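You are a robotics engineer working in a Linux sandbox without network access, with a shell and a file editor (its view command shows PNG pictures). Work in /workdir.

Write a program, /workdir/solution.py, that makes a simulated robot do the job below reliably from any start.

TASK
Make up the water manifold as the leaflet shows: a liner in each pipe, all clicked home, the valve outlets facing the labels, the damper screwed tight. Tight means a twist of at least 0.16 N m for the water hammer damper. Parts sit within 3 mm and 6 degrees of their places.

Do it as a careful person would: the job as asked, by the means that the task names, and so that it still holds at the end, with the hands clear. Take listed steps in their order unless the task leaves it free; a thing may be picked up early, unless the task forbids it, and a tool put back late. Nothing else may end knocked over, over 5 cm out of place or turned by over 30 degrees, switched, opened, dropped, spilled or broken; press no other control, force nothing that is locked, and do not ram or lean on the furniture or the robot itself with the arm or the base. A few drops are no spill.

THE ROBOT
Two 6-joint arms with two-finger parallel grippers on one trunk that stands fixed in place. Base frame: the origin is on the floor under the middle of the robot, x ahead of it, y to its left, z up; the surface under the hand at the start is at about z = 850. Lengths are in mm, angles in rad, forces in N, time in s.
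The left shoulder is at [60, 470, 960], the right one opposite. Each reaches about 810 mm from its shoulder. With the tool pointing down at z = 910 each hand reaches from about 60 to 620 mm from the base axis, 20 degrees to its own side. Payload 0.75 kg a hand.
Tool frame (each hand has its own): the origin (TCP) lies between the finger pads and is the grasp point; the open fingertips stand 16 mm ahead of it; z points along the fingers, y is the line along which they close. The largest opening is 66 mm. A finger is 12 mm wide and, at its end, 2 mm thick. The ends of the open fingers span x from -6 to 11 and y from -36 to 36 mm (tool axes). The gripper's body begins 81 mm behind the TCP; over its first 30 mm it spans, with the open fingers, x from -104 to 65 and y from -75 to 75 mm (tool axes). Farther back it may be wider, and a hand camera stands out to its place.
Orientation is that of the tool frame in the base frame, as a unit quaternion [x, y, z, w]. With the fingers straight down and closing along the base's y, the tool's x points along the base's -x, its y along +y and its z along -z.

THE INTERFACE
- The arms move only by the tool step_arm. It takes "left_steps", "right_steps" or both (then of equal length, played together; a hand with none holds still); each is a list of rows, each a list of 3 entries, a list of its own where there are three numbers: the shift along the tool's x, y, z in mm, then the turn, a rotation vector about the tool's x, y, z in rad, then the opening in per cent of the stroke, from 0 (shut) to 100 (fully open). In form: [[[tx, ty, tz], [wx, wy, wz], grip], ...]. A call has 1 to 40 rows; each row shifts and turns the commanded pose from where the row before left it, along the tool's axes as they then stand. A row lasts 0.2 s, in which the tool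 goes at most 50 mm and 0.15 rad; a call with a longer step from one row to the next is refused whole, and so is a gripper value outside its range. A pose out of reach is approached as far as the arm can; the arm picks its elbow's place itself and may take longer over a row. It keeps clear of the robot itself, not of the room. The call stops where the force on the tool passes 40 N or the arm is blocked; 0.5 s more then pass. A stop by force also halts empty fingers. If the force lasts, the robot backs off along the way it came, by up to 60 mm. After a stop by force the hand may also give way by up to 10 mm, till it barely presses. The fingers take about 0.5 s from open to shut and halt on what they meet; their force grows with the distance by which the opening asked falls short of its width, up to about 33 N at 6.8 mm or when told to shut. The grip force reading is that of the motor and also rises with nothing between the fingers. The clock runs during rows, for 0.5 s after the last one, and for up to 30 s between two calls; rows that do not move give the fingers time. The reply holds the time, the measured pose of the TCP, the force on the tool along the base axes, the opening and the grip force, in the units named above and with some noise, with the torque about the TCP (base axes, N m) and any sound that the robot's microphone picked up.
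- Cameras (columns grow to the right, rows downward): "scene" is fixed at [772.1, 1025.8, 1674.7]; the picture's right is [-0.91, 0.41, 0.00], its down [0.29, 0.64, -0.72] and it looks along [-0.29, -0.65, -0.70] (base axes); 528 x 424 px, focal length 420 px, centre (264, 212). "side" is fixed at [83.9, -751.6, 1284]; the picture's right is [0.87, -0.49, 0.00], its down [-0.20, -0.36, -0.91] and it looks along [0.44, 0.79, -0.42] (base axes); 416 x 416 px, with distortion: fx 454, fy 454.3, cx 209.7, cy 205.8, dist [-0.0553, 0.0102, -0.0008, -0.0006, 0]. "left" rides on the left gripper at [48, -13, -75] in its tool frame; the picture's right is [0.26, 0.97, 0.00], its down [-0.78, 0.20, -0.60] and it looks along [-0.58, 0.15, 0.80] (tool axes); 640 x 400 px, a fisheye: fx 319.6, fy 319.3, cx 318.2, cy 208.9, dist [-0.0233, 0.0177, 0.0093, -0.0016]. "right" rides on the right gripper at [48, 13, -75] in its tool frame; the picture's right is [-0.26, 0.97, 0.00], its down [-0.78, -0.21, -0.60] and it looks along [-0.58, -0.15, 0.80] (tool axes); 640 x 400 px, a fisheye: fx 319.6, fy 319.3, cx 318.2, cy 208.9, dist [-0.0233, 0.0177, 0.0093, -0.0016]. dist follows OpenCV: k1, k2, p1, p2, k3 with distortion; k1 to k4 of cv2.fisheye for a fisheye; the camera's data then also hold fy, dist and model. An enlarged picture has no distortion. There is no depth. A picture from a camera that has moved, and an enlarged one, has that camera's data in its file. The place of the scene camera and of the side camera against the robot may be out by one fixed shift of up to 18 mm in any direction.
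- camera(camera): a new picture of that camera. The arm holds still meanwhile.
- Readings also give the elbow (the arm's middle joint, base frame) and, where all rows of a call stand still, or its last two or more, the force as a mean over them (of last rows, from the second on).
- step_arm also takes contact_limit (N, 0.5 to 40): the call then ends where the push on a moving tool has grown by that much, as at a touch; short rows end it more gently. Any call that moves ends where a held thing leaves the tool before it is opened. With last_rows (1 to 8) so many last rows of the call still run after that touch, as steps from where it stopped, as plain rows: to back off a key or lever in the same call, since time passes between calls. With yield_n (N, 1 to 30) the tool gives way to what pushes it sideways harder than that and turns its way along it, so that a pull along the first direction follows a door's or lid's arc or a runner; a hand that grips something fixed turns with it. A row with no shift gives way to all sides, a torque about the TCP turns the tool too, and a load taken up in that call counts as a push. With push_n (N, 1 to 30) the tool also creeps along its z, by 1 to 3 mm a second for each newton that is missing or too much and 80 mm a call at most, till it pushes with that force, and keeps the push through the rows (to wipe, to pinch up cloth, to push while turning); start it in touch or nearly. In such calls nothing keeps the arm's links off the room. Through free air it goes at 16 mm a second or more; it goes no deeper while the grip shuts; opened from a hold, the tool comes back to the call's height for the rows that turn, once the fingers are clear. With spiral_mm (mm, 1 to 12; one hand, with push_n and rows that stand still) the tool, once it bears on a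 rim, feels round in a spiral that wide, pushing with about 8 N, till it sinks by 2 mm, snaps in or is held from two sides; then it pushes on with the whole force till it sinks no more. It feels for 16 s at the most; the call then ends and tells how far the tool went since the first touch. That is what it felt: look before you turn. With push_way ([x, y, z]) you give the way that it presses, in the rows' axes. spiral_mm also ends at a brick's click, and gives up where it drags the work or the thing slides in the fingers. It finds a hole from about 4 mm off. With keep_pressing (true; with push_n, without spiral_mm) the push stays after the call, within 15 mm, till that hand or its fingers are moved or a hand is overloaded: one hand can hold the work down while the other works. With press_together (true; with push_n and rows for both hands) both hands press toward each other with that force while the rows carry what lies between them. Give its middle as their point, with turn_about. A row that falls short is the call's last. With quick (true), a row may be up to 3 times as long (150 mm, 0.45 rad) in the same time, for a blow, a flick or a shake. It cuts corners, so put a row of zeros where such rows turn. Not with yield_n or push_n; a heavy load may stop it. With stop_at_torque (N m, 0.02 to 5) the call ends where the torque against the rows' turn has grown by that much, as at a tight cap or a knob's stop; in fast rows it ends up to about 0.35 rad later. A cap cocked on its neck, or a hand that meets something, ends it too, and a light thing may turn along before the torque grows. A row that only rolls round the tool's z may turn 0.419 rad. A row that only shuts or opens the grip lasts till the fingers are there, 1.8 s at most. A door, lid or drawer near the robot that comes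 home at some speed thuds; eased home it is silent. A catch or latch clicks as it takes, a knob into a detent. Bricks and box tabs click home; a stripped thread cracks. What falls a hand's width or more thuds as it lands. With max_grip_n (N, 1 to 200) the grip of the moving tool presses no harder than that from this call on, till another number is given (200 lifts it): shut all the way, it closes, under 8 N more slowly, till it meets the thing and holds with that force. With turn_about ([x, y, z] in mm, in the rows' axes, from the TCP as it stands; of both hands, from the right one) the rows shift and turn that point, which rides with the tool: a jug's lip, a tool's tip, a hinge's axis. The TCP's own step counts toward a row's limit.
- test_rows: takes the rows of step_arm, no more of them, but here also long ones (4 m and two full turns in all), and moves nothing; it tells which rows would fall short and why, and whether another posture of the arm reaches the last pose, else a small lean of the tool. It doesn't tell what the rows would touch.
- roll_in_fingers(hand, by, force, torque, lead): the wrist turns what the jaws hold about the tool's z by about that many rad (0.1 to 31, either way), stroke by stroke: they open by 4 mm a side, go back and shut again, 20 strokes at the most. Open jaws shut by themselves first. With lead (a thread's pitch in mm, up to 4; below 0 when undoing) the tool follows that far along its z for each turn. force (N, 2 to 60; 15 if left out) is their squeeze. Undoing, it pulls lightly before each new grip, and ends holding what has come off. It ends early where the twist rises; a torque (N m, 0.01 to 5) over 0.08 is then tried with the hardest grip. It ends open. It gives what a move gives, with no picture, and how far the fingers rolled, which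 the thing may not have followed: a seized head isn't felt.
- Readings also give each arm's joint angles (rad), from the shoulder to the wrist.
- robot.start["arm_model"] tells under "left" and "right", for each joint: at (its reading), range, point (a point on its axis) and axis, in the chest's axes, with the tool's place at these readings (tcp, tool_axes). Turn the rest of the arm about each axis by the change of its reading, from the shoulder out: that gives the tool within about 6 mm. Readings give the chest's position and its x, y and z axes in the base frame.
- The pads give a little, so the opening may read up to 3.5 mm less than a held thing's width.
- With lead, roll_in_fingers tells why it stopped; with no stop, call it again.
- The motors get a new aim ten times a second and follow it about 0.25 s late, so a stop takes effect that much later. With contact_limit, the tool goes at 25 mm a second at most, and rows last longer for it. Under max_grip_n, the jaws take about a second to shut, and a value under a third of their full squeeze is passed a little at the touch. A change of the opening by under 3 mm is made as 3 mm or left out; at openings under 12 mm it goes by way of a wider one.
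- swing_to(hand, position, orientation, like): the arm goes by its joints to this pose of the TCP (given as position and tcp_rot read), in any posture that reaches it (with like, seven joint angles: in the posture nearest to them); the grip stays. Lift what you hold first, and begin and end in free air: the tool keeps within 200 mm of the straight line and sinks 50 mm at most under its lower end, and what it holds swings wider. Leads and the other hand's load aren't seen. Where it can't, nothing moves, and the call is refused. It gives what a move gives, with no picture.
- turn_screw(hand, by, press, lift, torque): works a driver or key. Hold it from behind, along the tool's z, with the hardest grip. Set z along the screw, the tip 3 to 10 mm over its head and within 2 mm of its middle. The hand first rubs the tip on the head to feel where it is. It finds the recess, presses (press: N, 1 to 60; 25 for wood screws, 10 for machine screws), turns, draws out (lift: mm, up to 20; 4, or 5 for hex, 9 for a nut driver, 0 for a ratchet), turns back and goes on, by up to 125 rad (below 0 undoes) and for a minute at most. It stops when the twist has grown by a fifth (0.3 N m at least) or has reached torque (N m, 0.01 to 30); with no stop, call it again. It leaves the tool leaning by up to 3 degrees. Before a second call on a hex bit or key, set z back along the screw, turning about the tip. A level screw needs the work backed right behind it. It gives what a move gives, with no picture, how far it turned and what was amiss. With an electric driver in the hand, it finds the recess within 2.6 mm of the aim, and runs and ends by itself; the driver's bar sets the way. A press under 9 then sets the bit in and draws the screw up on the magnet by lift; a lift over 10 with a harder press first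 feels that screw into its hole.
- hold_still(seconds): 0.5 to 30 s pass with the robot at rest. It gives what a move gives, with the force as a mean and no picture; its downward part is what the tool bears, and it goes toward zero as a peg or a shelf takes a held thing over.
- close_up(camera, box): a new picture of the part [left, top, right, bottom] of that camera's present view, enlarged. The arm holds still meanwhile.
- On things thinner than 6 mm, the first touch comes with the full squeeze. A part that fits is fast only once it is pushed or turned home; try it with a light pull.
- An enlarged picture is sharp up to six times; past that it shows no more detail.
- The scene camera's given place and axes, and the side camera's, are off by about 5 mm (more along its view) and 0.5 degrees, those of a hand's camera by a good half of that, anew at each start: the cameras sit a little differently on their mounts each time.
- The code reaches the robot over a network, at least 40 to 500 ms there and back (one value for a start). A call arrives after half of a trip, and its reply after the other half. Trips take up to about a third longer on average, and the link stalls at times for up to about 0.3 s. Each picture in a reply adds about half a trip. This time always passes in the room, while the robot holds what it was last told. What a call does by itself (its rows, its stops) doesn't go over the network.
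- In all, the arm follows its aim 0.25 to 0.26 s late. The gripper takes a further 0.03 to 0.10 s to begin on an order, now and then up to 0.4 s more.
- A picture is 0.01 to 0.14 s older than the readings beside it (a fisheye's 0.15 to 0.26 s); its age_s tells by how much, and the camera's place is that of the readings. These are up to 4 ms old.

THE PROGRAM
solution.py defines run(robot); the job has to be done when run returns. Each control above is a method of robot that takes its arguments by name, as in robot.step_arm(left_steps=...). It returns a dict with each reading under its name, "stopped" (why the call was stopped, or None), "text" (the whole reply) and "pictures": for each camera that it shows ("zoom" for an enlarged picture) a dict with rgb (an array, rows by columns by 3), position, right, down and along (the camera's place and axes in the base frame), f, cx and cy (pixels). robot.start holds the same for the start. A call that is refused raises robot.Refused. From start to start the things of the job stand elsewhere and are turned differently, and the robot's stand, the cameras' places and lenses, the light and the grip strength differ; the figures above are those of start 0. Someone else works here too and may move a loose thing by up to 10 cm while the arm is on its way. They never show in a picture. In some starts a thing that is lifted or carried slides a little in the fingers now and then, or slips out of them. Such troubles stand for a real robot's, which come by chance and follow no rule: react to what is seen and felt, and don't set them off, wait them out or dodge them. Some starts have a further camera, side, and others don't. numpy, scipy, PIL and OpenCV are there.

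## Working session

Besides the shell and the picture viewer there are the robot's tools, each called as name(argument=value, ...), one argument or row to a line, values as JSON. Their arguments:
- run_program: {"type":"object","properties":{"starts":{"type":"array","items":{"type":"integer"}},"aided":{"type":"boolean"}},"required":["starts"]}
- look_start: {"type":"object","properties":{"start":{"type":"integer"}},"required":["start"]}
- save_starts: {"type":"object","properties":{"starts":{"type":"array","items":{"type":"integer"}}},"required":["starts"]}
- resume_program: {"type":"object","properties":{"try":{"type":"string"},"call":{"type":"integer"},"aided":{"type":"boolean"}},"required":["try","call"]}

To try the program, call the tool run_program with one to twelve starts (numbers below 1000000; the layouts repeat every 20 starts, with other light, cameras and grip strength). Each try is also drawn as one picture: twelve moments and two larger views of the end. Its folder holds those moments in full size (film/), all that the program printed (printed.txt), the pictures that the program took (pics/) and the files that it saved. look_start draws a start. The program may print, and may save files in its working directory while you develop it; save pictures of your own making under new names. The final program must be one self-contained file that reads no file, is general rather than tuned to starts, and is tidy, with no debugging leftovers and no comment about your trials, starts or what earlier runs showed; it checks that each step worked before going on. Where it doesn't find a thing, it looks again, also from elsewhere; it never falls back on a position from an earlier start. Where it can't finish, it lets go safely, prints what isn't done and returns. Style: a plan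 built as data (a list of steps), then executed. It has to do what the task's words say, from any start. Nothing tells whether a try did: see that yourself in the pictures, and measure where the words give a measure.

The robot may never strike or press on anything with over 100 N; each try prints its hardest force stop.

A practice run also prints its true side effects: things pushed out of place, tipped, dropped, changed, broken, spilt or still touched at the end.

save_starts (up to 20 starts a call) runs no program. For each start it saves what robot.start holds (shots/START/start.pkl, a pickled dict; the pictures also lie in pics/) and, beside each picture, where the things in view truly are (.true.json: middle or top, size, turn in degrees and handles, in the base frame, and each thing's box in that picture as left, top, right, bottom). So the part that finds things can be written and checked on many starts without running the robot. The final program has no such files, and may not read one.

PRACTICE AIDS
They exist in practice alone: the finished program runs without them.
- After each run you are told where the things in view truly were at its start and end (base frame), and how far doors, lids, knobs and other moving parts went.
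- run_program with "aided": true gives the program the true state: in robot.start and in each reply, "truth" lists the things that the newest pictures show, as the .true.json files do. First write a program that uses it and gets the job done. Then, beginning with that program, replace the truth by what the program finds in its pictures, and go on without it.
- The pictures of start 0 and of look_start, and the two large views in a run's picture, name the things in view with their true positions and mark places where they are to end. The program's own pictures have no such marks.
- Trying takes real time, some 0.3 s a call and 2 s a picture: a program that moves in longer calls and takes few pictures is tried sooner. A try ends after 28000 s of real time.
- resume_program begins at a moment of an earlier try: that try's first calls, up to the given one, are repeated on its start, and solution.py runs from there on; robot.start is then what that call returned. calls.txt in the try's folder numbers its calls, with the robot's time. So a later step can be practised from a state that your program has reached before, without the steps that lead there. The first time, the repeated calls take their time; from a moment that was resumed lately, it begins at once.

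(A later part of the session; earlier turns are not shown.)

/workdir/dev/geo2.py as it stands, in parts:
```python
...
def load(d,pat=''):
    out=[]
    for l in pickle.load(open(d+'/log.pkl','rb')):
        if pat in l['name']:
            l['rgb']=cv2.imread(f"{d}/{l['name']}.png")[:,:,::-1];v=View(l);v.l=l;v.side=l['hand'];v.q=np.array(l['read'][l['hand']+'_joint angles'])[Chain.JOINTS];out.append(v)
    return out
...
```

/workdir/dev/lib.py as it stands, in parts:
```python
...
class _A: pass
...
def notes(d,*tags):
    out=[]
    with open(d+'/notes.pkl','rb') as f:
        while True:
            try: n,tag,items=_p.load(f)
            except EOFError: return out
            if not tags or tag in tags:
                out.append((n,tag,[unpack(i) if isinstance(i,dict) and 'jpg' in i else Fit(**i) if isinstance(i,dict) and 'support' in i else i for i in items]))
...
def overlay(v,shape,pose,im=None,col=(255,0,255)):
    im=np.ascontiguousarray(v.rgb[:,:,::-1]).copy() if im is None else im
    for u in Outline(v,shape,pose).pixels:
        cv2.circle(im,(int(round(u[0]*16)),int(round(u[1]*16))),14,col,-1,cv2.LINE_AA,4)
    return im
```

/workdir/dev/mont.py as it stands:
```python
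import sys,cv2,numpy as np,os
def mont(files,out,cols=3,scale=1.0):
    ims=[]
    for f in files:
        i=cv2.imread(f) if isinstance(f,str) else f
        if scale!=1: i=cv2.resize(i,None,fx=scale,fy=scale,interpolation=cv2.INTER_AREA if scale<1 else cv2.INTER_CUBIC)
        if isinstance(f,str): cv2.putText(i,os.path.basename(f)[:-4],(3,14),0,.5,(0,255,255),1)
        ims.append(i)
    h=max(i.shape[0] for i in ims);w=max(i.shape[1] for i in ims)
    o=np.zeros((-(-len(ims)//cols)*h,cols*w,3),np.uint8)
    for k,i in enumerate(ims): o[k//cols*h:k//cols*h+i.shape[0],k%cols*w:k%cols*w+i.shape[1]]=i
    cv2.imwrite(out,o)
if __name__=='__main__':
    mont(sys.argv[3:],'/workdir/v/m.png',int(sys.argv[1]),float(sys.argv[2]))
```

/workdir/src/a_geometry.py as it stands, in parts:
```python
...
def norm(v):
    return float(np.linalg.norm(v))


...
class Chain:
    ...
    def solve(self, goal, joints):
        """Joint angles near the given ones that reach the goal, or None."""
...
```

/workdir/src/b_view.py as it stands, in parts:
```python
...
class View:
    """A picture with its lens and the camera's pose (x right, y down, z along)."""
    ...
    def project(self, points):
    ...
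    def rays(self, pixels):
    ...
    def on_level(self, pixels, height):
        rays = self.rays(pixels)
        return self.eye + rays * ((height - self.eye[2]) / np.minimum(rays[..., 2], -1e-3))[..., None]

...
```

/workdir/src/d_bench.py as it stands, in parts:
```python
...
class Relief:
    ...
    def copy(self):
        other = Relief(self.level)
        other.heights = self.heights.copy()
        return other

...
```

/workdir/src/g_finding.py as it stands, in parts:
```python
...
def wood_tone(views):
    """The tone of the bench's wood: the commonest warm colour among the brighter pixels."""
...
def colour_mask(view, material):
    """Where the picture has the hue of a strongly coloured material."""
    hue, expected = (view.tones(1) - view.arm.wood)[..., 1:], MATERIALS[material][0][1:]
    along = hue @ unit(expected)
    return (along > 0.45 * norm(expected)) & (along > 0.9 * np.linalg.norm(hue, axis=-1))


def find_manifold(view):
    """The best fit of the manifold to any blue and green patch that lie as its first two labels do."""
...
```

View /workdir/v/m.png

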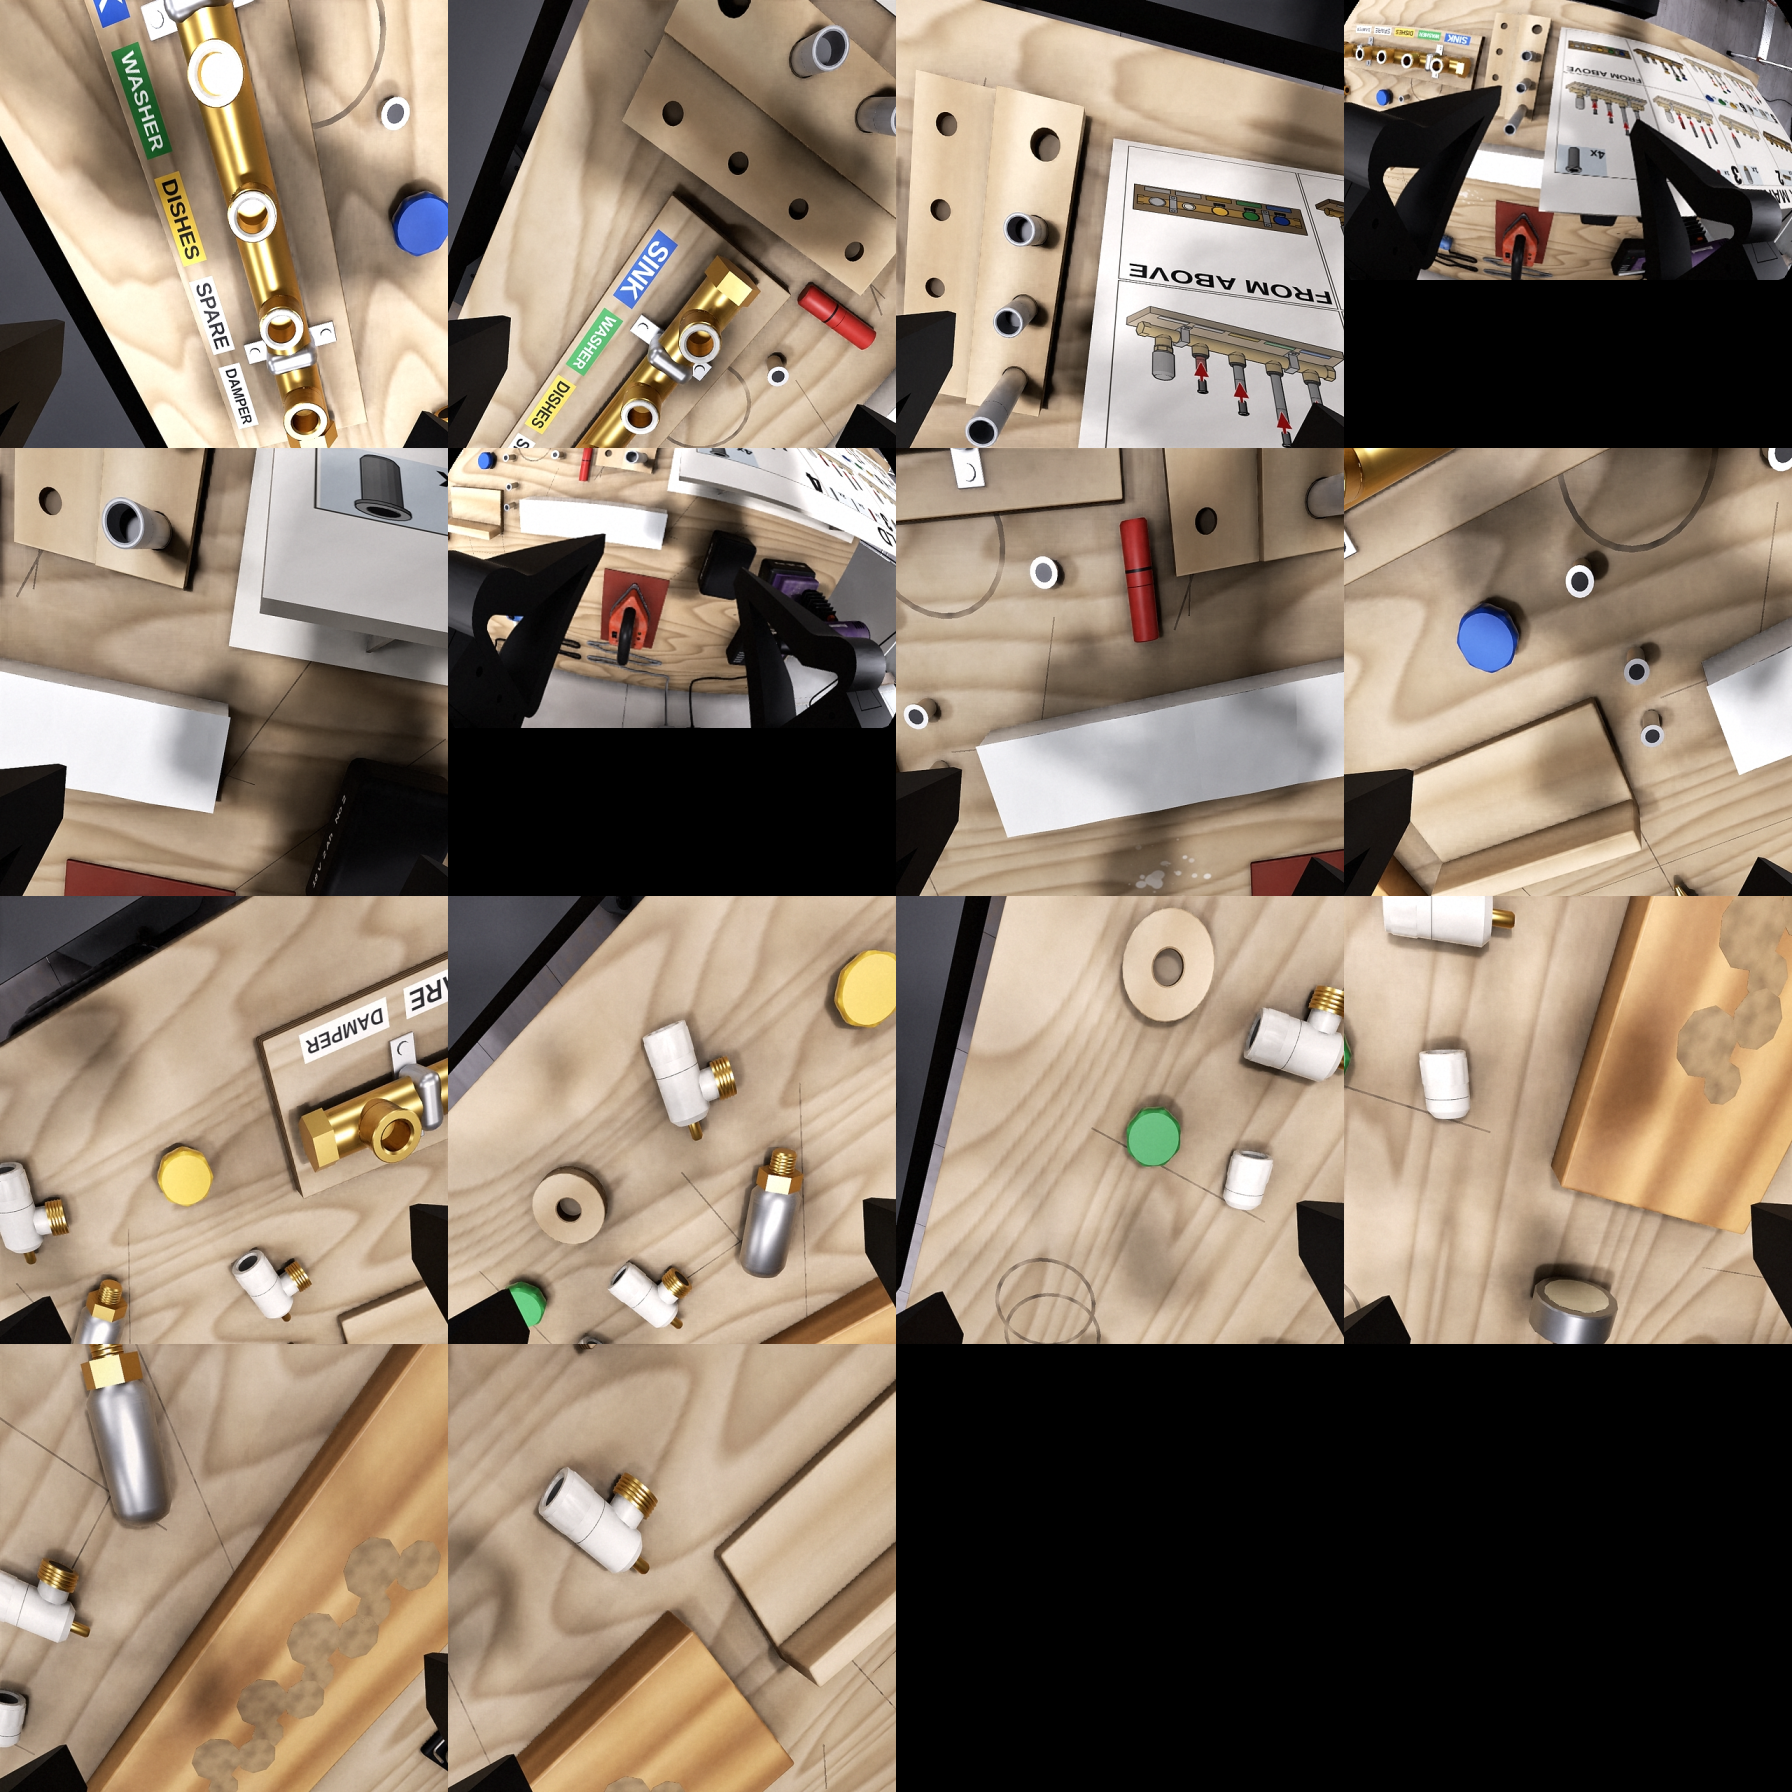

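run_program(
  starts=[2,7,11,13,14,17,19],
  aided=true,
)

```text
start 2: the program ran to its end; ended at 93 s after 65 calls; force stops 0; side effects: none; picture: runs/009_start2/film.png
truly, at the start (base frame, mm): brass manifold middle [365.0, 204.0, 887.0], turned -87.0 degrees; pipe liner middle [466.0, 215.0, 863.0], turned 64.0 degrees; pipe liner middle [462.0, 267.0, 863.0], turned 113.0 degrees; pipe liner middle [309.0, 532.0, 863.0], turned 42.0 degrees; pipe liner middle [277.0, 154.0, 863.0], turned -20.0 degrees; short pipe middle [430.0, 475.0, 898.0], turned -97.0 degrees; appliance valve middle [410.0, -154.0, 862.0], turned -14.0 degrees; blue handwheel middle [340.0, -129.0, 861.0], turned 72.0 degrees; long pipe middle [474.0, 470.0, 920.0], turned -97.0 degrees; appliance valve middle [344.0, -23.0, 862.0], turned -48.0 degrees; green handwheel middle [424.0, -229.0, 861.0], turned 20.0 degrees; short pipe middle [386.0, 481.0, 898.0], turned -97.0 degrees; appliance valve middle [413.0, -79.0, 862.0], turned -20.0 degrees; yellow handwheel middle [320.0, -313.0, 861.0], turned -59.0 degrees; pipe stub middle [340.0, 398.0, 857.0], turned -99.0 degrees; stop end middle [456.0, 26.0, 862.0], turned 178.0 degrees
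truly, at the end (base frame, mm): brass manifold middle [365.0, 204.0, 887.0], turned -87.0 degrees; pipe liner middle [466.0, 215.0, 863.0], turned 64.0 degrees; pipe liner middle [462.0, 267.0, 863.0], turned 113.0 degrees; pipe liner middle [309.0, 532.0, 863.0], turned 42.0 degrees; pipe liner middle [277.0, 154.0, 863.0], turned -20.0 degrees; short pipe middle [430.0, 475.0, 898.0], turned -97.0 degrees; appliance valve middle [410.0, -154.0, 862.0], turned -14.0 degrees; blue handwheel middle [340.0, -129.0, 861.0], turned 72.0 degrees; long pipe middle [474.0, 470.0, 920.0], turned -97.0 degrees; appliance valve middle [344.0, -23.0, 862.0], turned -48.0 degrees; green handwheel middle [424.0, -229.0, 861.0], turned 20.0 degrees; short pipe middle [386.0, 481.0, 898.0], turned -97.0 degrees; appliance valve middle [413.0, -79.0, 862.0], turned -20.0 degrees; yellow handwheel middle [320.0, -313.0, 861.0], turned -59.0 degrees; pipe stub middle [340.0, 398.0, 857.0], turned -99.0 degrees; stop end middle [456.0, 26.0, 862.0], turned 178.0 degrees

start 7: the program crashed; ended at 16 s after 11 calls; force stops 0; side effects: none; picture: runs/009_start7/film.png
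truly, at the start (base frame, mm): brass manifold middle [335.0, 130.0, 887.0], turned -90.0 degrees; pipe liner middle [259.0, 170.0, 863.0], turned -87.0 degrees; pipe liner middle [425.0, 306.0, 856.0], turned -169.0 degrees; pipe liner middle [409.0, 91.0, 863.0], turned -43.0 degrees; pipe liner middle [254.0, 240.0, 863.0], turned -48.0 degrees; short pipe middle [374.0, 405.0, 898.0], turned -80.0 degrees; appliance valve middle [359.0, -81.0, 862.0], turned 89.0 degrees; blue handwheel middle [308.0, -152.0, 861.0], turned 79.0 degrees; long pipe middle [417.0, 413.0, 920.0], turned -80.0 degrees; appliance valve middle [407.0, -150.0, 862.0], turned 105.0 degrees; green handwheel middle [309.0, -427.0, 861.0], turned 68.0 degrees; short pipe middle [331.0, 398.0, 898.0], turned -80.0 degrees; appliance valve middle [399.0, -216.0, 881.0], turned -46.0 degrees; yellow handwheel middle [245.0, 51.0, 861.0], turned 31.0 degrees; pipe stub middle [428.0, 191.0, 857.0], turned -146.0 degrees; stop end middle [244.0, -148.0, 862.0], turned -122.0 degrees
truly, at the end (base frame, mm): brass manifold middle [335.0, 130.0, 887.0], turned -90.0 degrees; pipe liner middle [259.0, 170.0, 863.0], turned -87.0 degrees; pipe liner middle [425.0, 306.0, 856.0], turned -169.0 degrees; pipe liner middle [409.0, 91.0, 863.0], turned -43.0 degrees; pipe liner middle [254.0, 240.0, 863.0], turned -48.0 degrees; short pipe middle [374.0, 405.0, 898.0], turned -80.0 degrees; appliance valve middle [359.0, -81.0, 862.0], turned 89.0 degrees; blue handwheel middle [308.0, -152.0, 861.0], turned 79.0 degrees; long pipe middle [417.0, 413.0, 920.0], turned -80.0 degrees; appliance valve middle [407.0, -150.0, 862.0], turned 105.0 degrees; green handwheel middle [309.0, -427.0, 861.0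], turned 68.0 degrees; short pipe middle [331.0, 398.0, 898.0], turned -80.0 degrees; appliance valve middle [399.0, -216.0, 881.0], turned -46.0 degrees; yellow handwheel middle [245.0, 51.0, 861.0], turned 31.0 degrees; pipe stub middle [428.0, 191.0, 857.0], turned -146.0 degrees; stop end middle [244.0, -148.0, 862.0], turned -122.0 degrees
Traceback (most recent call last):
  File "solution.py", line 6, in run
    w.calibrate()
    ~~~~~~~~~~~^^
  File "/workdir/src/h_workshop.py", line 108, in calibrate
    raise Trouble("the manifold was not found")
lib.Trouble: the manifold was not found

start 11: the program ran to its end; ended at 105 s after 65 calls; force stops 0; side effects: none; picture: runs/009_start11/film.png
truly, at the start (base frame, mm): brass manifold middle [335.0, 80.0, 887.0], turned -90.0 degrees; pipe liner middle [348.0, 264.0, 856.0], turned 0.0 degrees; pipe liner middle [451.0, 210.0, 863.0], turned -12.0 degrees; pipe liner middle [253.0, 149.0, 863.0], turned -174.0 degrees; pipe liner middle [421.0, 91.0, 863.0], turned 19.0 degrees; short pipe middle [344.0, 358.0, 898.0], turned -86.0 degrees; appliance valve middle [420.0, 154.0, 862.0], turned -106.0 degrees; blue handwheel middle [283.0, -184.0, 861.0], turned -92.0 degrees; long pipe middle [388.0, 362.0, 920.0], turned -86.0 degrees; appliance valve middle [419.0, 23.0, 862.0], turned 4.0 degrees; green handwheel middle [240.0, -241.0, 861.0], turned -106.0 degrees; short pipe middle [300.0, 355.0, 898.0], turned -86.0 degrees; appliance valve middle [355.0, -258.0, 862.0], turned -128.0 degrees; yellow handwheel middle [411.0, -362.0, 861.0], turned -6.0 degrees; pipe stub middle [410.0, 229.0, 857.0], turned 81.0 degrees; stop end middle [361.0, -145.0, 862.0], turned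 173.0 degrees
truly, at the end (base frame, mm): brass manifold middle [335.0, 80.0, 887.0], turned -90.0 degrees; pipe liner middle [348.0, 264.0, 856.0], turned 0.0 degrees; pipe liner middle [451.0, 210.0, 863.0], turned -12.0 degrees; pipe liner middle [253.0, 149.0, 863.0], turned -174.0 degrees; pipe liner middle [421.0, 91.0, 863.0], turned 19.0 degrees; short pipe middle [344.0, 358.0, 898.0], turned -86.0 degrees; appliance valve middle [420.0, 154.0, 862.0], turned -106.0 degrees; blue handwheel middle [283.0, -184.0, 861.0], turned -92.0 degrees; long pipe middle [388.0, 362.0, 920.0], turned -86.0 degrees; appliance valve middle [419.0, 23.0, 862.0], turned 4.0 degrees; green handwheel middle [240.0, -241.0, 861.0], turned -106.0 degrees; short pipe middle [300.0, 355.0, 898.0], turned -86.0 degrees; appliance valve middle [355.0, -258.0, 862.0], turned -128.0 degrees; yellow handwheel middle [411.0, -362.0, 861.0], turned -6.0 degrees; pipe stub middle [410.0, 229.0, 857.0], turned 81.0 degrees; stop end middle [361.0, -145.0, 862.0], turned 173.0 degrees

start 13: the program ran to its end; ended at 95 s after 65 calls; force stops 0; side effects: none; picture: runs/009_start13/film.png
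truly, at the start (base frame, mm): brass manifold middle [335.0, 80.0, 887.0], turned -90.0 degrees; pipe liner middle [415.0, 212.0, 863.0], turned 121.0 degrees; pipe liner middle [421.0, 178.0, 863.0], turned 94.0 degrees; pipe liner middle [437.0, 145.0, 863.0], turned 87.0 degrees; pipe liner middle [255.0, -1.0, 863.0], turned 106.0 degrees; short pipe middle [333.0, 353.0, 898.0], turned -86.0 degrees; appliance valve middle [250.0, 74.0, 862.0], turned 97.0 degrees; blue handwheel middle [363.0, -214.0, 861.0], turned 1.0 degrees; long pipe middle [377.0, 356.0, 920.0], turned -86.0 degrees; appliance valve middle [258.0, -472.0, 862.0], turned -158.0 degrees; green handwheel middle [353.0, -161.0, 861.0], turned -7.0 degrees; short pipe middle [289.0, 350.0, 898.0], turned -86.0 degrees; appliance valve middle [272.0, -200.0, 862.0], turned -104.0 degrees; yellow handwheel middle [415.0, -143.0, 861.0], turned -39.0 degrees; pipe stub middle [249.0, 195.0, 857.0], turned -30.0 degrees; stop end middle [354.0, -284.0, 862.0], turned -85.0 degrees
truly, at the end (base frame, mm): brass manifold middle [335.0, 80.0, 887.0], turned -90.0 degrees; pipe liner middle [415.0, 212.0, 863.0], turned 121.0 degrees; pipe liner middle [421.0, 178.0, 863.0], turned 94.0 degrees; pipe liner middle [437.0, 145.0, 863.0], turned 87.0 degrees; pipe liner middle [255.0, -1.0, 863.0], turned 106.0 degrees; short pipe middle [333.0, 353.0, 898.0], turned -86.0 degrees; appliance valve middle [250.0, 74.0, 862.0], turned 97.0 degrees; blue handwheel middle [363.0, -214.0, 861.0], turned 1.0 degrees; long pipe middle [377.0, 356.0, 920.0], turned -86.0 degrees; appliance valve middle [258.0, -472.0, 862.0], turned -158.0 degrees; green handwheel middle [353.0, -161.0, 861.0], turned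 -7.0 degrees; short pipe middle [289.0, 350.0, 898.0], turned -86.0 degrees; appliance valve middle [272.0, -200.0, 862.0], turned -104.0 degrees; yellow handwheel middle [415.0, -143.0, 861.0], turned -39.0 degrees; pipe stub middle [249.0, 195.0, 857.0], turned -30.0 degrees; stop end middle [354.0, -284.0, 862.0], turned -85.0 degrees

start 14: the program ran to its end; ended at 95 s after 65 calls; force stops 0; side effects: none; picture: runs/009_start14/film.png
truly, at the start (base frame, mm): brass manifold middle [378.0, 182.0, 887.0], turned -88.0 degrees; pipe liner middle [287.0, 227.0, 863.0], turned -118.0 degrees; pipe liner middle [446.0, 384.0, 863.0], turned -5.0 degrees; pipe liner middle [450.0, 416.0, 863.0], turned 86.0 degrees; pipe liner middle [392.0, 399.0, 869.0], turned -89.0 degrees; short pipe middle [347.0, 454.0, 898.0], turned -89.0 degrees; appliance valve middle [278.0, 111.0, 862.0], turned 91.0 degrees; blue handwheel middle [342.0, -175.0, 861.0], turned 89.0 degrees; long pipe middle [391.0, 455.0, 920.0], turned -89.0 degrees; appliance valve middle [365.0, -43.0, 862.0], turned 82.0 degrees; green handwheel middle [274.0, -326.0, 861.0], turned -98.0 degrees; short pipe middle [303.0, 453.0, 898.0], turned -89.0 degrees; appliance valve middle [423.0, -142.0, 862.0], turned 1.0 degrees; yellow handwheel middle [363.0, -306.0, 861.0], turned -13.0 degrees; pipe stub middle [259.0, 452.0, 885.0], turned -89.0 degrees; stop end middle [249.0, -130.0, 862.0], turned 51.0 degrees
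truly, at the end (base frame, mm): brass manifold middle [378.0, 182.0, 887.0], turned -88.0 degrees; pipe liner middle [287.0, 227.0, 863.0], turned -118.0 degrees; pipe liner middle [446.0, 384.0, 863.0], turned -5.0 degrees; pipe liner middle [450.0, 416.0, 863.0], turned 86.0 degrees; pipe liner middle [392.0, 399.0, 869.0], turned -89.0 degrees; short pipe middle [347.0, 454.0, 898.0], turned -89.0 degrees; appliance valve middle [278.0, 111.0, 862.0], turned 91.0 degrees; blue handwheel middle [342.0, -175.0, 861.0], turned 89.0 degrees; long pipe middle [391.0, 455.0, 920.0], turned -89.0 degrees; appliance valve middle [365.0, -43.0, 862.0], turned 82.0 degrees; green handwheel middle [274.0, -326.0, 861.0], turned -98.0 degrees; short pipe middle [303.0, 453.0, 898.0], turned -89.0 degrees; appliance valve middle [423.0, -142.0, 862.0], turned 1.0 degrees; yellow handwheel middle [363.0, -306.0, 861.0], turned -13.0 degrees; pipe stub middle [259.0, 452.0, 885.0], turned -89.0 degrees; stop end middle [249.0, -130.0, 862.0], turned 51.0 degrees

start 17: the program ran to its end; ended at 110 s after 65 calls; force stops 0; side effects: none; picture: runs/009_start17/film.png
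truly, at the start (base frame, mm): brass manifold middle [385.0, 130.0, 887.0], turned -90.0 degrees; pipe liner middle [280.0, 339.0, 863.0], turned -80.0 degrees; pipe liner middle [625.0, 321.0, 863.0], turned -59.0 degrees; pipe liner middle [501.0, 170.0, 863.0], turned 40.0 degrees; pipe liner middle [470.0, 212.0, 863.0], turned -80.0 degrees; short pipe middle [419.0, 391.0, 898.0], turned -91.0 degrees; appliance valve middle [300.0, 193.0, 862.0], turned 83.0 degrees; blue handwheel middle [335.0, -425.0, 861.0], turned -165.0 degrees; long pipe middle [463.0, 390.0, 920.0], turned -91.0 degrees; appliance valve middle [442.0, -180.0, 862.0], turned 113.0 degrees; green handwheel middle [334.0, -219.0, 861.0], turned -96.0 degrees; short pipe middle [375.0, 392.0, 898.0], turned -91.0 degrees; appliance valve middle [333.0, -144.0, 862.0], turned 4.0 degrees; yellow handwheel middle [418.0, -105.0, 861.0], turned -110.0 degrees; pipe stub middle [485.0, 76.0, 857.0], turned 98.0 degrees; stop end middle [396.0, -263.0, 862.0], turned -102.0 degrees
truly, at the end (base frame, mm): brass manifold middle [385.0, 130.0, 887.0], turned -90.0 degrees; pipe liner middle [280.0, 339.0, 863.0], turned -80.0 degrees; pipe liner middle [625.0, 321.0, 863.0], turned -59.0 degrees; pipe liner middle [501.0, 170.0, 863.0], turned 40.0 degrees; pipe liner middle [470.0, 212.0, 863.0], turned -80.0 degrees; short pipe middle [419.0, 391.0, 898.0], turned -91.0 degrees; appliance valve middle [300.0, 193.0, 862.0], turned 83.0 degrees; blue handwheel middle [335.0, -425.0, 861.0], turned -165.0 degrees; long pipe middle [463.0, 390.0, 920.0], turned -91.0 degrees; appliance valve middle [442.0, -180.0, 862.0], turned 113.0 degrees; green handwheel middle [334.0, -219.0,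 861.0], turned -96.0 degrees; short pipe middle [375.0, 392.0, 898.0], turned -91.0 degrees; appliance valve middle [333.0, -144.0, 862.0], turned 4.0 degrees; yellow handwheel middle [418.0, -105.0, 861.0], turned -110.0 degrees; pipe stub middle [485.0, 76.0, 857.0], turned 98.0 degrees; stop end middle [396.0, -263.0, 862.0], turned -102.0 degrees

start 19: the program ran to its end; ended at 90 s after 65 calls; force stops 0; side effects: none; picture: runs/009_start19/film.png
truly, at the start (base frame, mm): brass manifold middle [385.0, 180.0, 887.0], turned -90.0 degrees; pipe liner middle [312.0, 107.0, 863.0], turned 82.0 degrees; pipe liner middle [482.0, 280.0, 863.0], turned 125.0 degrees; pipe liner middle [384.0, 396.0, 869.0], turned -95.0 degrees; pipe liner middle [480.0, 72.0, 863.0], turned -153.0 degrees; short pipe middle [389.0, 451.0, 898.0], turned -95.0 degrees; appliance valve middle [406.0, -42.0, 862.0], turned -102.0 degrees; blue handwheel middle [305.0, -61.0, 861.0], turned -123.0 degrees; long pipe middle [432.0, 448.0, 920.0], turned -95.0 degrees; appliance valve middle [465.0, 228.0, 862.0], turned 89.0 degrees; green handwheel middle [477.0, 23.0, 861.0], turned 5.0 degrees; short pipe middle [345.0, 455.0, 898.0], turned -95.0 degrees; appliance valve middle [452.0, -51.0, 862.0], turned 115.0 degrees; yellow handwheel middle [321.0, -132.0, 861.0], turned 44.0 degrees; pipe stub middle [297.0, 265.0, 857.0], turned 173.0 degrees; stop end middle [410.0, -139.0, 862.0], turned 10.0 degrees
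truly, at the end (base frame, mm): brass manifold middle [385.0, 180.0, 887.0], turned -90.0 degrees; pipe liner middle [312.0, 107.0, 863.0], turned 82.0 degrees; pipe liner middle [482.0, 280.0, 863.0], turned 125.0 degrees; pipe liner middle [384.0, 396.0, 869.0], turned -95.0 degrees; pipe liner middle [480.0, 72.0, 863.0], turned -153.0 degrees; short pipe middle [389.0, 451.0, 898.0], turned -95.0 degrees; appliance valve middle [406.0, -42.0, 862.0], turned -102.0 degrees; blue handwheel middle [305.0, -61.0, 861.0], turned -123.0 degrees; long pipe middle [432.0, 448.0, 920.0], turned -95.0 degrees; appliance valve middle [465.0, 228.0, 862.0], turned 89.0 degrees; green handwheel middle [477.0, 23.0, 861.0], turned 5.0 degrees; short pipe middle [345.0, 455.0, 898.0], turned -95.0 degrees; appliance valve middle [452.0, -51.0, 862.0], turned 115.0 degrees; yellow handwheel middle [321.0, -132.0, 861.0], turned 44.0 degrees; pipe stub middle [297.0, 265.0, 857.0], turned 173.0 degrees; stop end middle [410.0, -139.0, 862.0], turned 10.0 degrees
```

```bash
cd /workdir; for d in runs/009*; do echo $d; grep sight $d/notes.txt | awk '{printf "%s ", $5}'; echo; grep -E "trouble|end" $d/notes.txt; done
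```

```text
runs/009_start11
0.90/568 0.84/490 0.88/367 0.88/507 0.90/524 0.91/535 0.78/496 0.91/559 0.83/395 0.91/347 0.80/597 0.92/437 0.91/575 0.91/433 0.93/388 0.91/478 
32 end 104.30 92.65
runs/009_start13
0.91/526 0.91/391 0.89/494 0.81/528 0.91/533 0.89/371 0.92/487 0.92/559 0.91/432 0.88/505 0.91/437 0.87/431 0.85/435 0.90/575 0.94/376 0.93/395 
32 end 94.40 83.29
runs/009_start14
0.91/597 0.90/401 0.92/365 0.92/361 0.91/497 0.91/498 0.91/573 0.92/565 0.92/419 0.93/410 0.87/499 0.90/391 0.67/475 0.92/438 0.93/443 0.93/441 
32 end 94.70 82.99
runs/009_start17
0.93/549 0.92/394 0.92/521 0.92/384 0.94/449 0.87/529 0.91/568 0.94/562 0.94/436 0.94/454 0.92/445 0.93/547 0.92/402 0.88/433 0.87/505 0.82/431 
32 end 109.40 88.23
runs/009_start19
0.94/596 0.94/465 0.94/499 0.94/524 0.95/514 0.85/541 0.87/497 0.94/567 0.94/412 0.93/400 0.91/471 0.90/378 0.69/495 0.93/432 0.93/416 0.92/437 
32 end 89.60 78.31
runs/009_start2
0.89/432 0.90/434 0.90/454 0.88/513 0.90/518 0.45/527 0.88/538 0.92/565 0.90/438 0.92/435 0.90/378 0.87/515 0.65/522 0.91/397 0.92/443 0.94/435 
32 end 92.40 79.66
runs/009_start7
grep: runs/009_start7/notes.txt: No such file or directory
grep: runs/009_start7/notes.txt: No such file or directory
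```

```bash
cd /workdir; ls runs/009_start7/pics; python3 dev/mont.py 2 1 $(ls runs/009_start7/pics/*.png | head -4); cat $(ls runs/009_start7/pics/*.json | head -1)
```

```text
000_left.json
000_left.png
000_right.json
000_right.png
000_scene.json
000_scene.png
000_side.json
000_side.png
003_left.json
003_left.png
006_left.json
006_left.png
008_left.json
008_left.png
011_left.json
011_left.png
013_left.json
013_left.png
{"position": [233.7, 45.7, 1148.4], "right": [-0.2502, 0.968, 0.0179], "down": [0.7818, 0.191, 0.5935], "along": [0.5712, 0.1626, -0.8046], "f": 319.6, "cx": 318.2, "cy": 208.9, "fy": 319.3, "dist": [-0.0233, 0.0177, 0.0093, -0.0016], "model": "fisheye", "age_s": 0.194}
```

View /workdir/v/m.png

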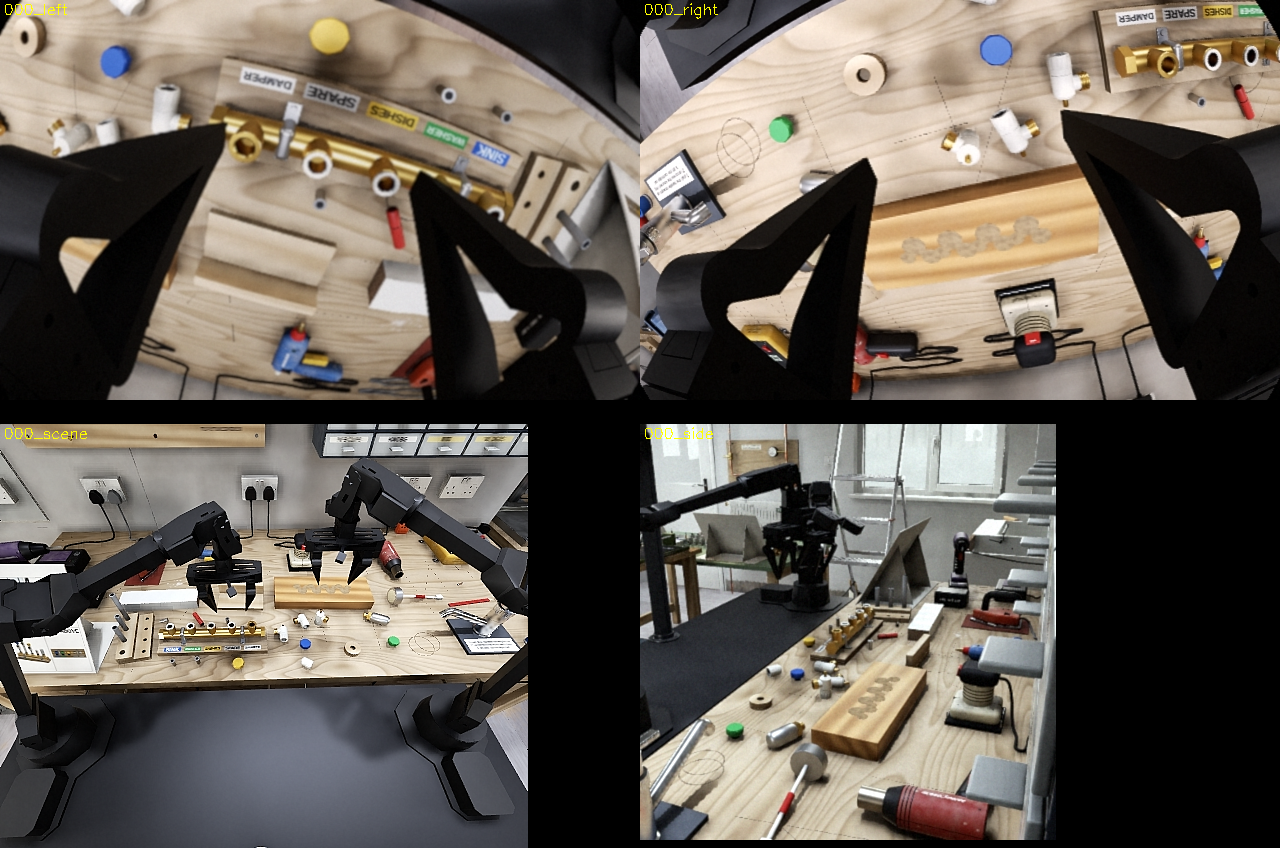

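```bash
cd /workdir; cat > dev/t1.py <<'E'
import sys;sys.path.insert(0,'dev')
from lib import *
from lib import _A
import json
from mont import mont
outs=[]
for n in ('003','006'):
    p=json.load(open(f'runs/009_start7/pics/{n}_left.json'));p['rgb']=cv2.imread(f'runs/009_start7/pics/{n}_left.png')[:,:,::-1]
    v=View(p);v.arm=_A();v.arm.wood=wood_tone([v]);print(v.arm.wood)
    f=find_manifold(v);print(f.support,f.count)
    im=v.rgb[:,:,::-1].copy()
    outs.append(overlay(v,MANIFOLD,f.pose) if f.pose is not None else im.copy())
    im[colour_mask(v,'blue')]=(255,0,0);im[colour_mask(v,'green')]=(0,255,0);outs.append(im)
mont(outs,'v/m.png',2)
E
python3 dev/t1.py
```

```text
[5.18 0.23 0.41]
0.0 0
[5.33 0.21 0.39]
0.0 0
```

View /workdir/v/m.png

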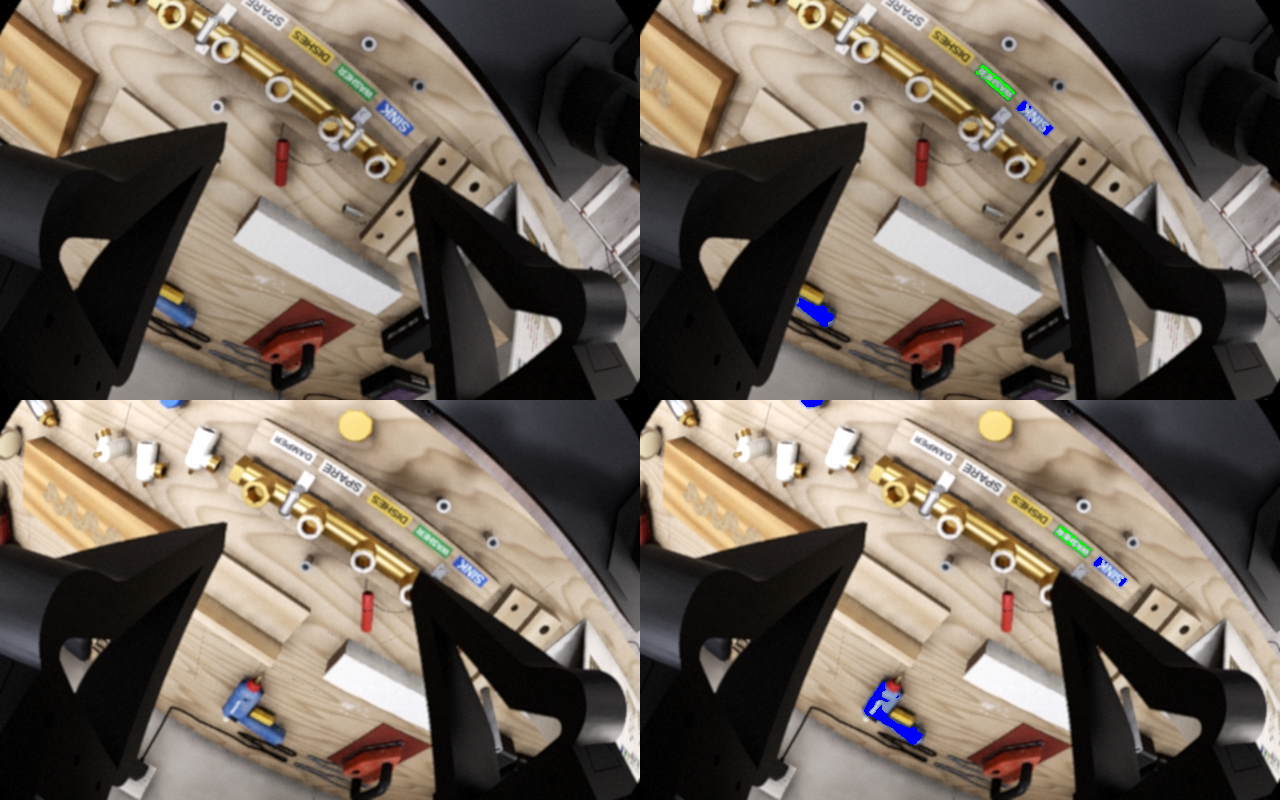

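```bash
cd /workdir; cat > dev/t1.py <<'E'
import sys;sys.path.insert(0,'dev')
from lib import *
from mont import mont
outs=[]
for d in ('008_start0','009_start2','009_start11','009_start14','009_start17','009_start19'):
    N=notes('runs/'+d,'wide')
    outs+=[i[0].rgb[:,:,::-1].copy() for n,t,i in N]
mont(outs,'v/m.png',3)
E
python3 dev/t1.py
```

```text
(no output)
```

View /workdir/v/m.png

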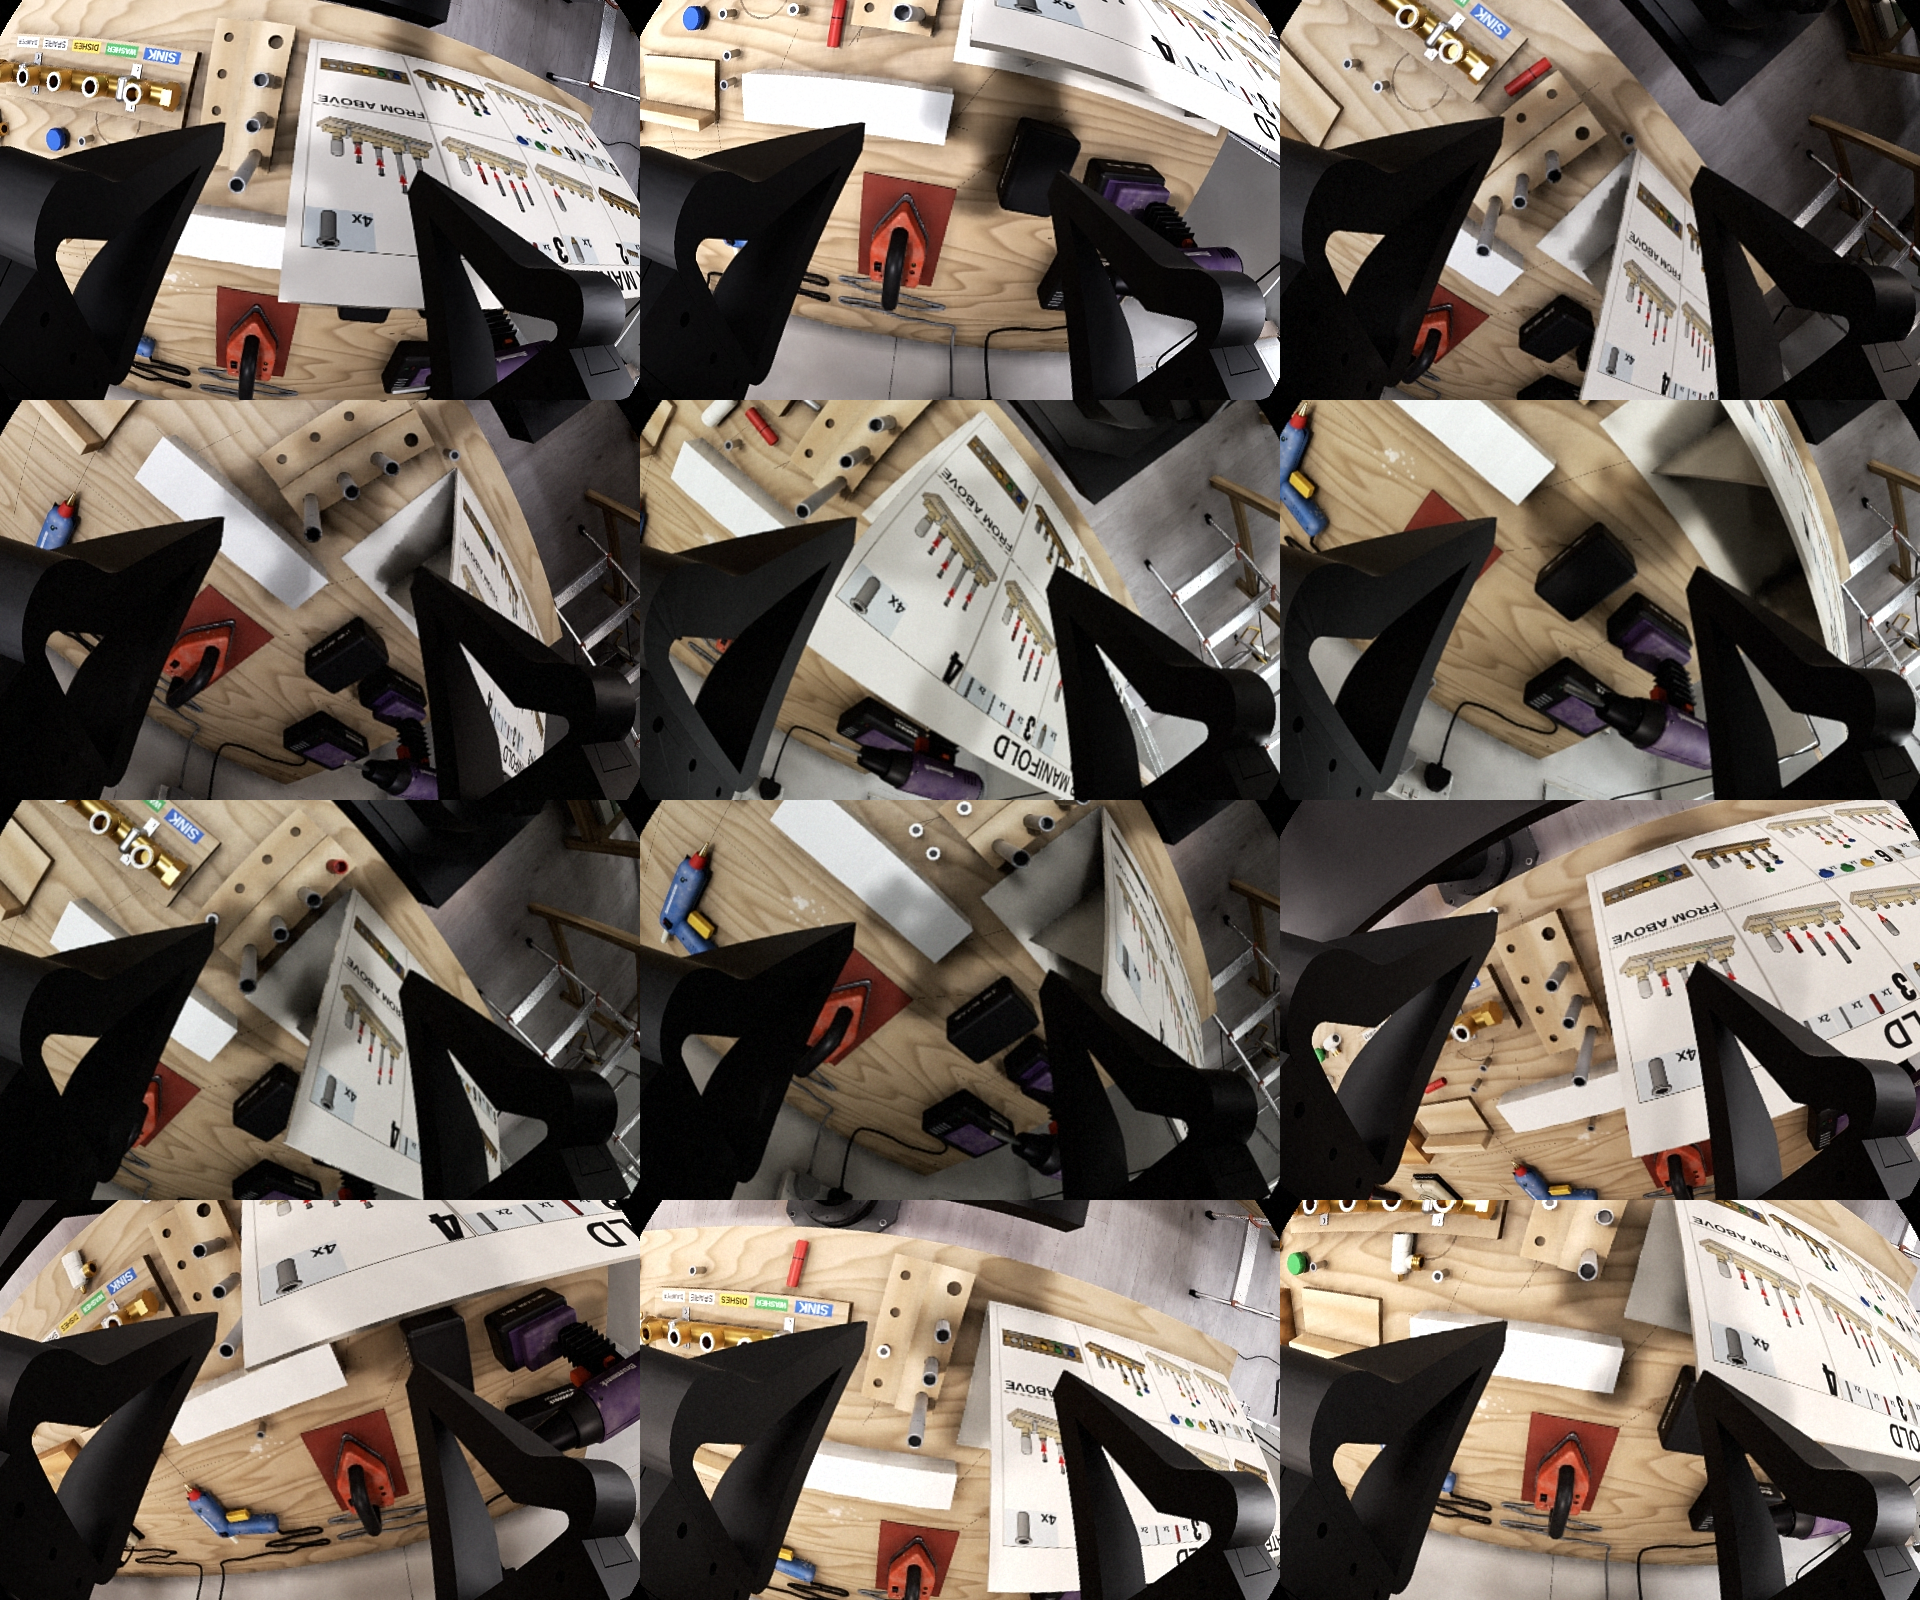

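```bash
cd /workdir; cat > dev/t1.py <<'E'
import sys;sys.path.insert(0,'dev')
from lib import *
def tri(*vp):
    A=np.zeros((3,3));b=np.zeros(3)
    for v,p in vp:
        d=v.rays(vec(*p));P=np.eye(3)-np.outer(d,d);A+=P;b+=P@v.eye
    x=np.linalg.solve(A,b);return x,[round(norm(v.project(x)-p),1) for v,p in vp]
def W(d): return [i[0] for n,t,i in notes('runs/'+d,'wide')]
a,b=W('008_start0')
print('top',tri((a,(278,301)),(b,(331,35))),'rear',tri((a,(278,303)),(b,(331,45))))
print('foot',a.on_level(vec(310,40),854),a.on_level(vec(590,110),854),'plate',b.on_level(vec(313,60),854),b.on_level(vec(576,135),854))
a,b=W('009_start14')
print('top',tri((a,(287,343)),(b,(463,190))));print('foot',a.on_level(vec(355,90),854),b.on_level(vec(461,5),854),'plate',a.on_level(vec(241,195),854),b.on_level(vec(342,98),854))
a,b=W('009_start17')
print('top',tri((a,(352,358)),(b,(243,167))));print('foot',a.on_level(vec(308,75),854),a.eye,b.eye)
a,b=W('009_start19')
print('top',tri((a,(348,390)),(b,(415,165))));print('foot',a.on_level(vec(351,102),854),'plate',a.on_level(vec(318,245),854),b.on_level(vec(344,123),854))
E
python3 dev/t1.py
```

```text
top (array([ 393.27,  450.62, 1118.67]), [1.9, 2.6]) rear (array([ 396.84,  451.3 , 1115.92]), [1.1, 1.5])
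foot [248.51 440.55 854.  ] [199.67 887.43 854.  ] plate [438.03 452.39 854.  ] [405.7 869.4 854. ]
top (array([ 412.43,  494.77, 1113.7 ]), [2.6, 3.0])
foot [262.54 496.42 854.  ] [264.06 491.11 854.  ] plate [454.93 489.78 854.  ] [454.01 494.86 854.  ]
top (array([ 434.03,  454.3 , 1118.78]), [1.0, 1.4])
foot [286.85 456.97 854.  ] [ 301.6   498.64 1231.5 ] [ 395.47  500.91 1223.86]
top (array([ 428.57,  489.6 , 1136.6 ]), [9.5, 14.8])
foot [309.01 505.81 854.  ] plate [503.01 507.4  854.  ] [507.91 507.25 854.  ]
```

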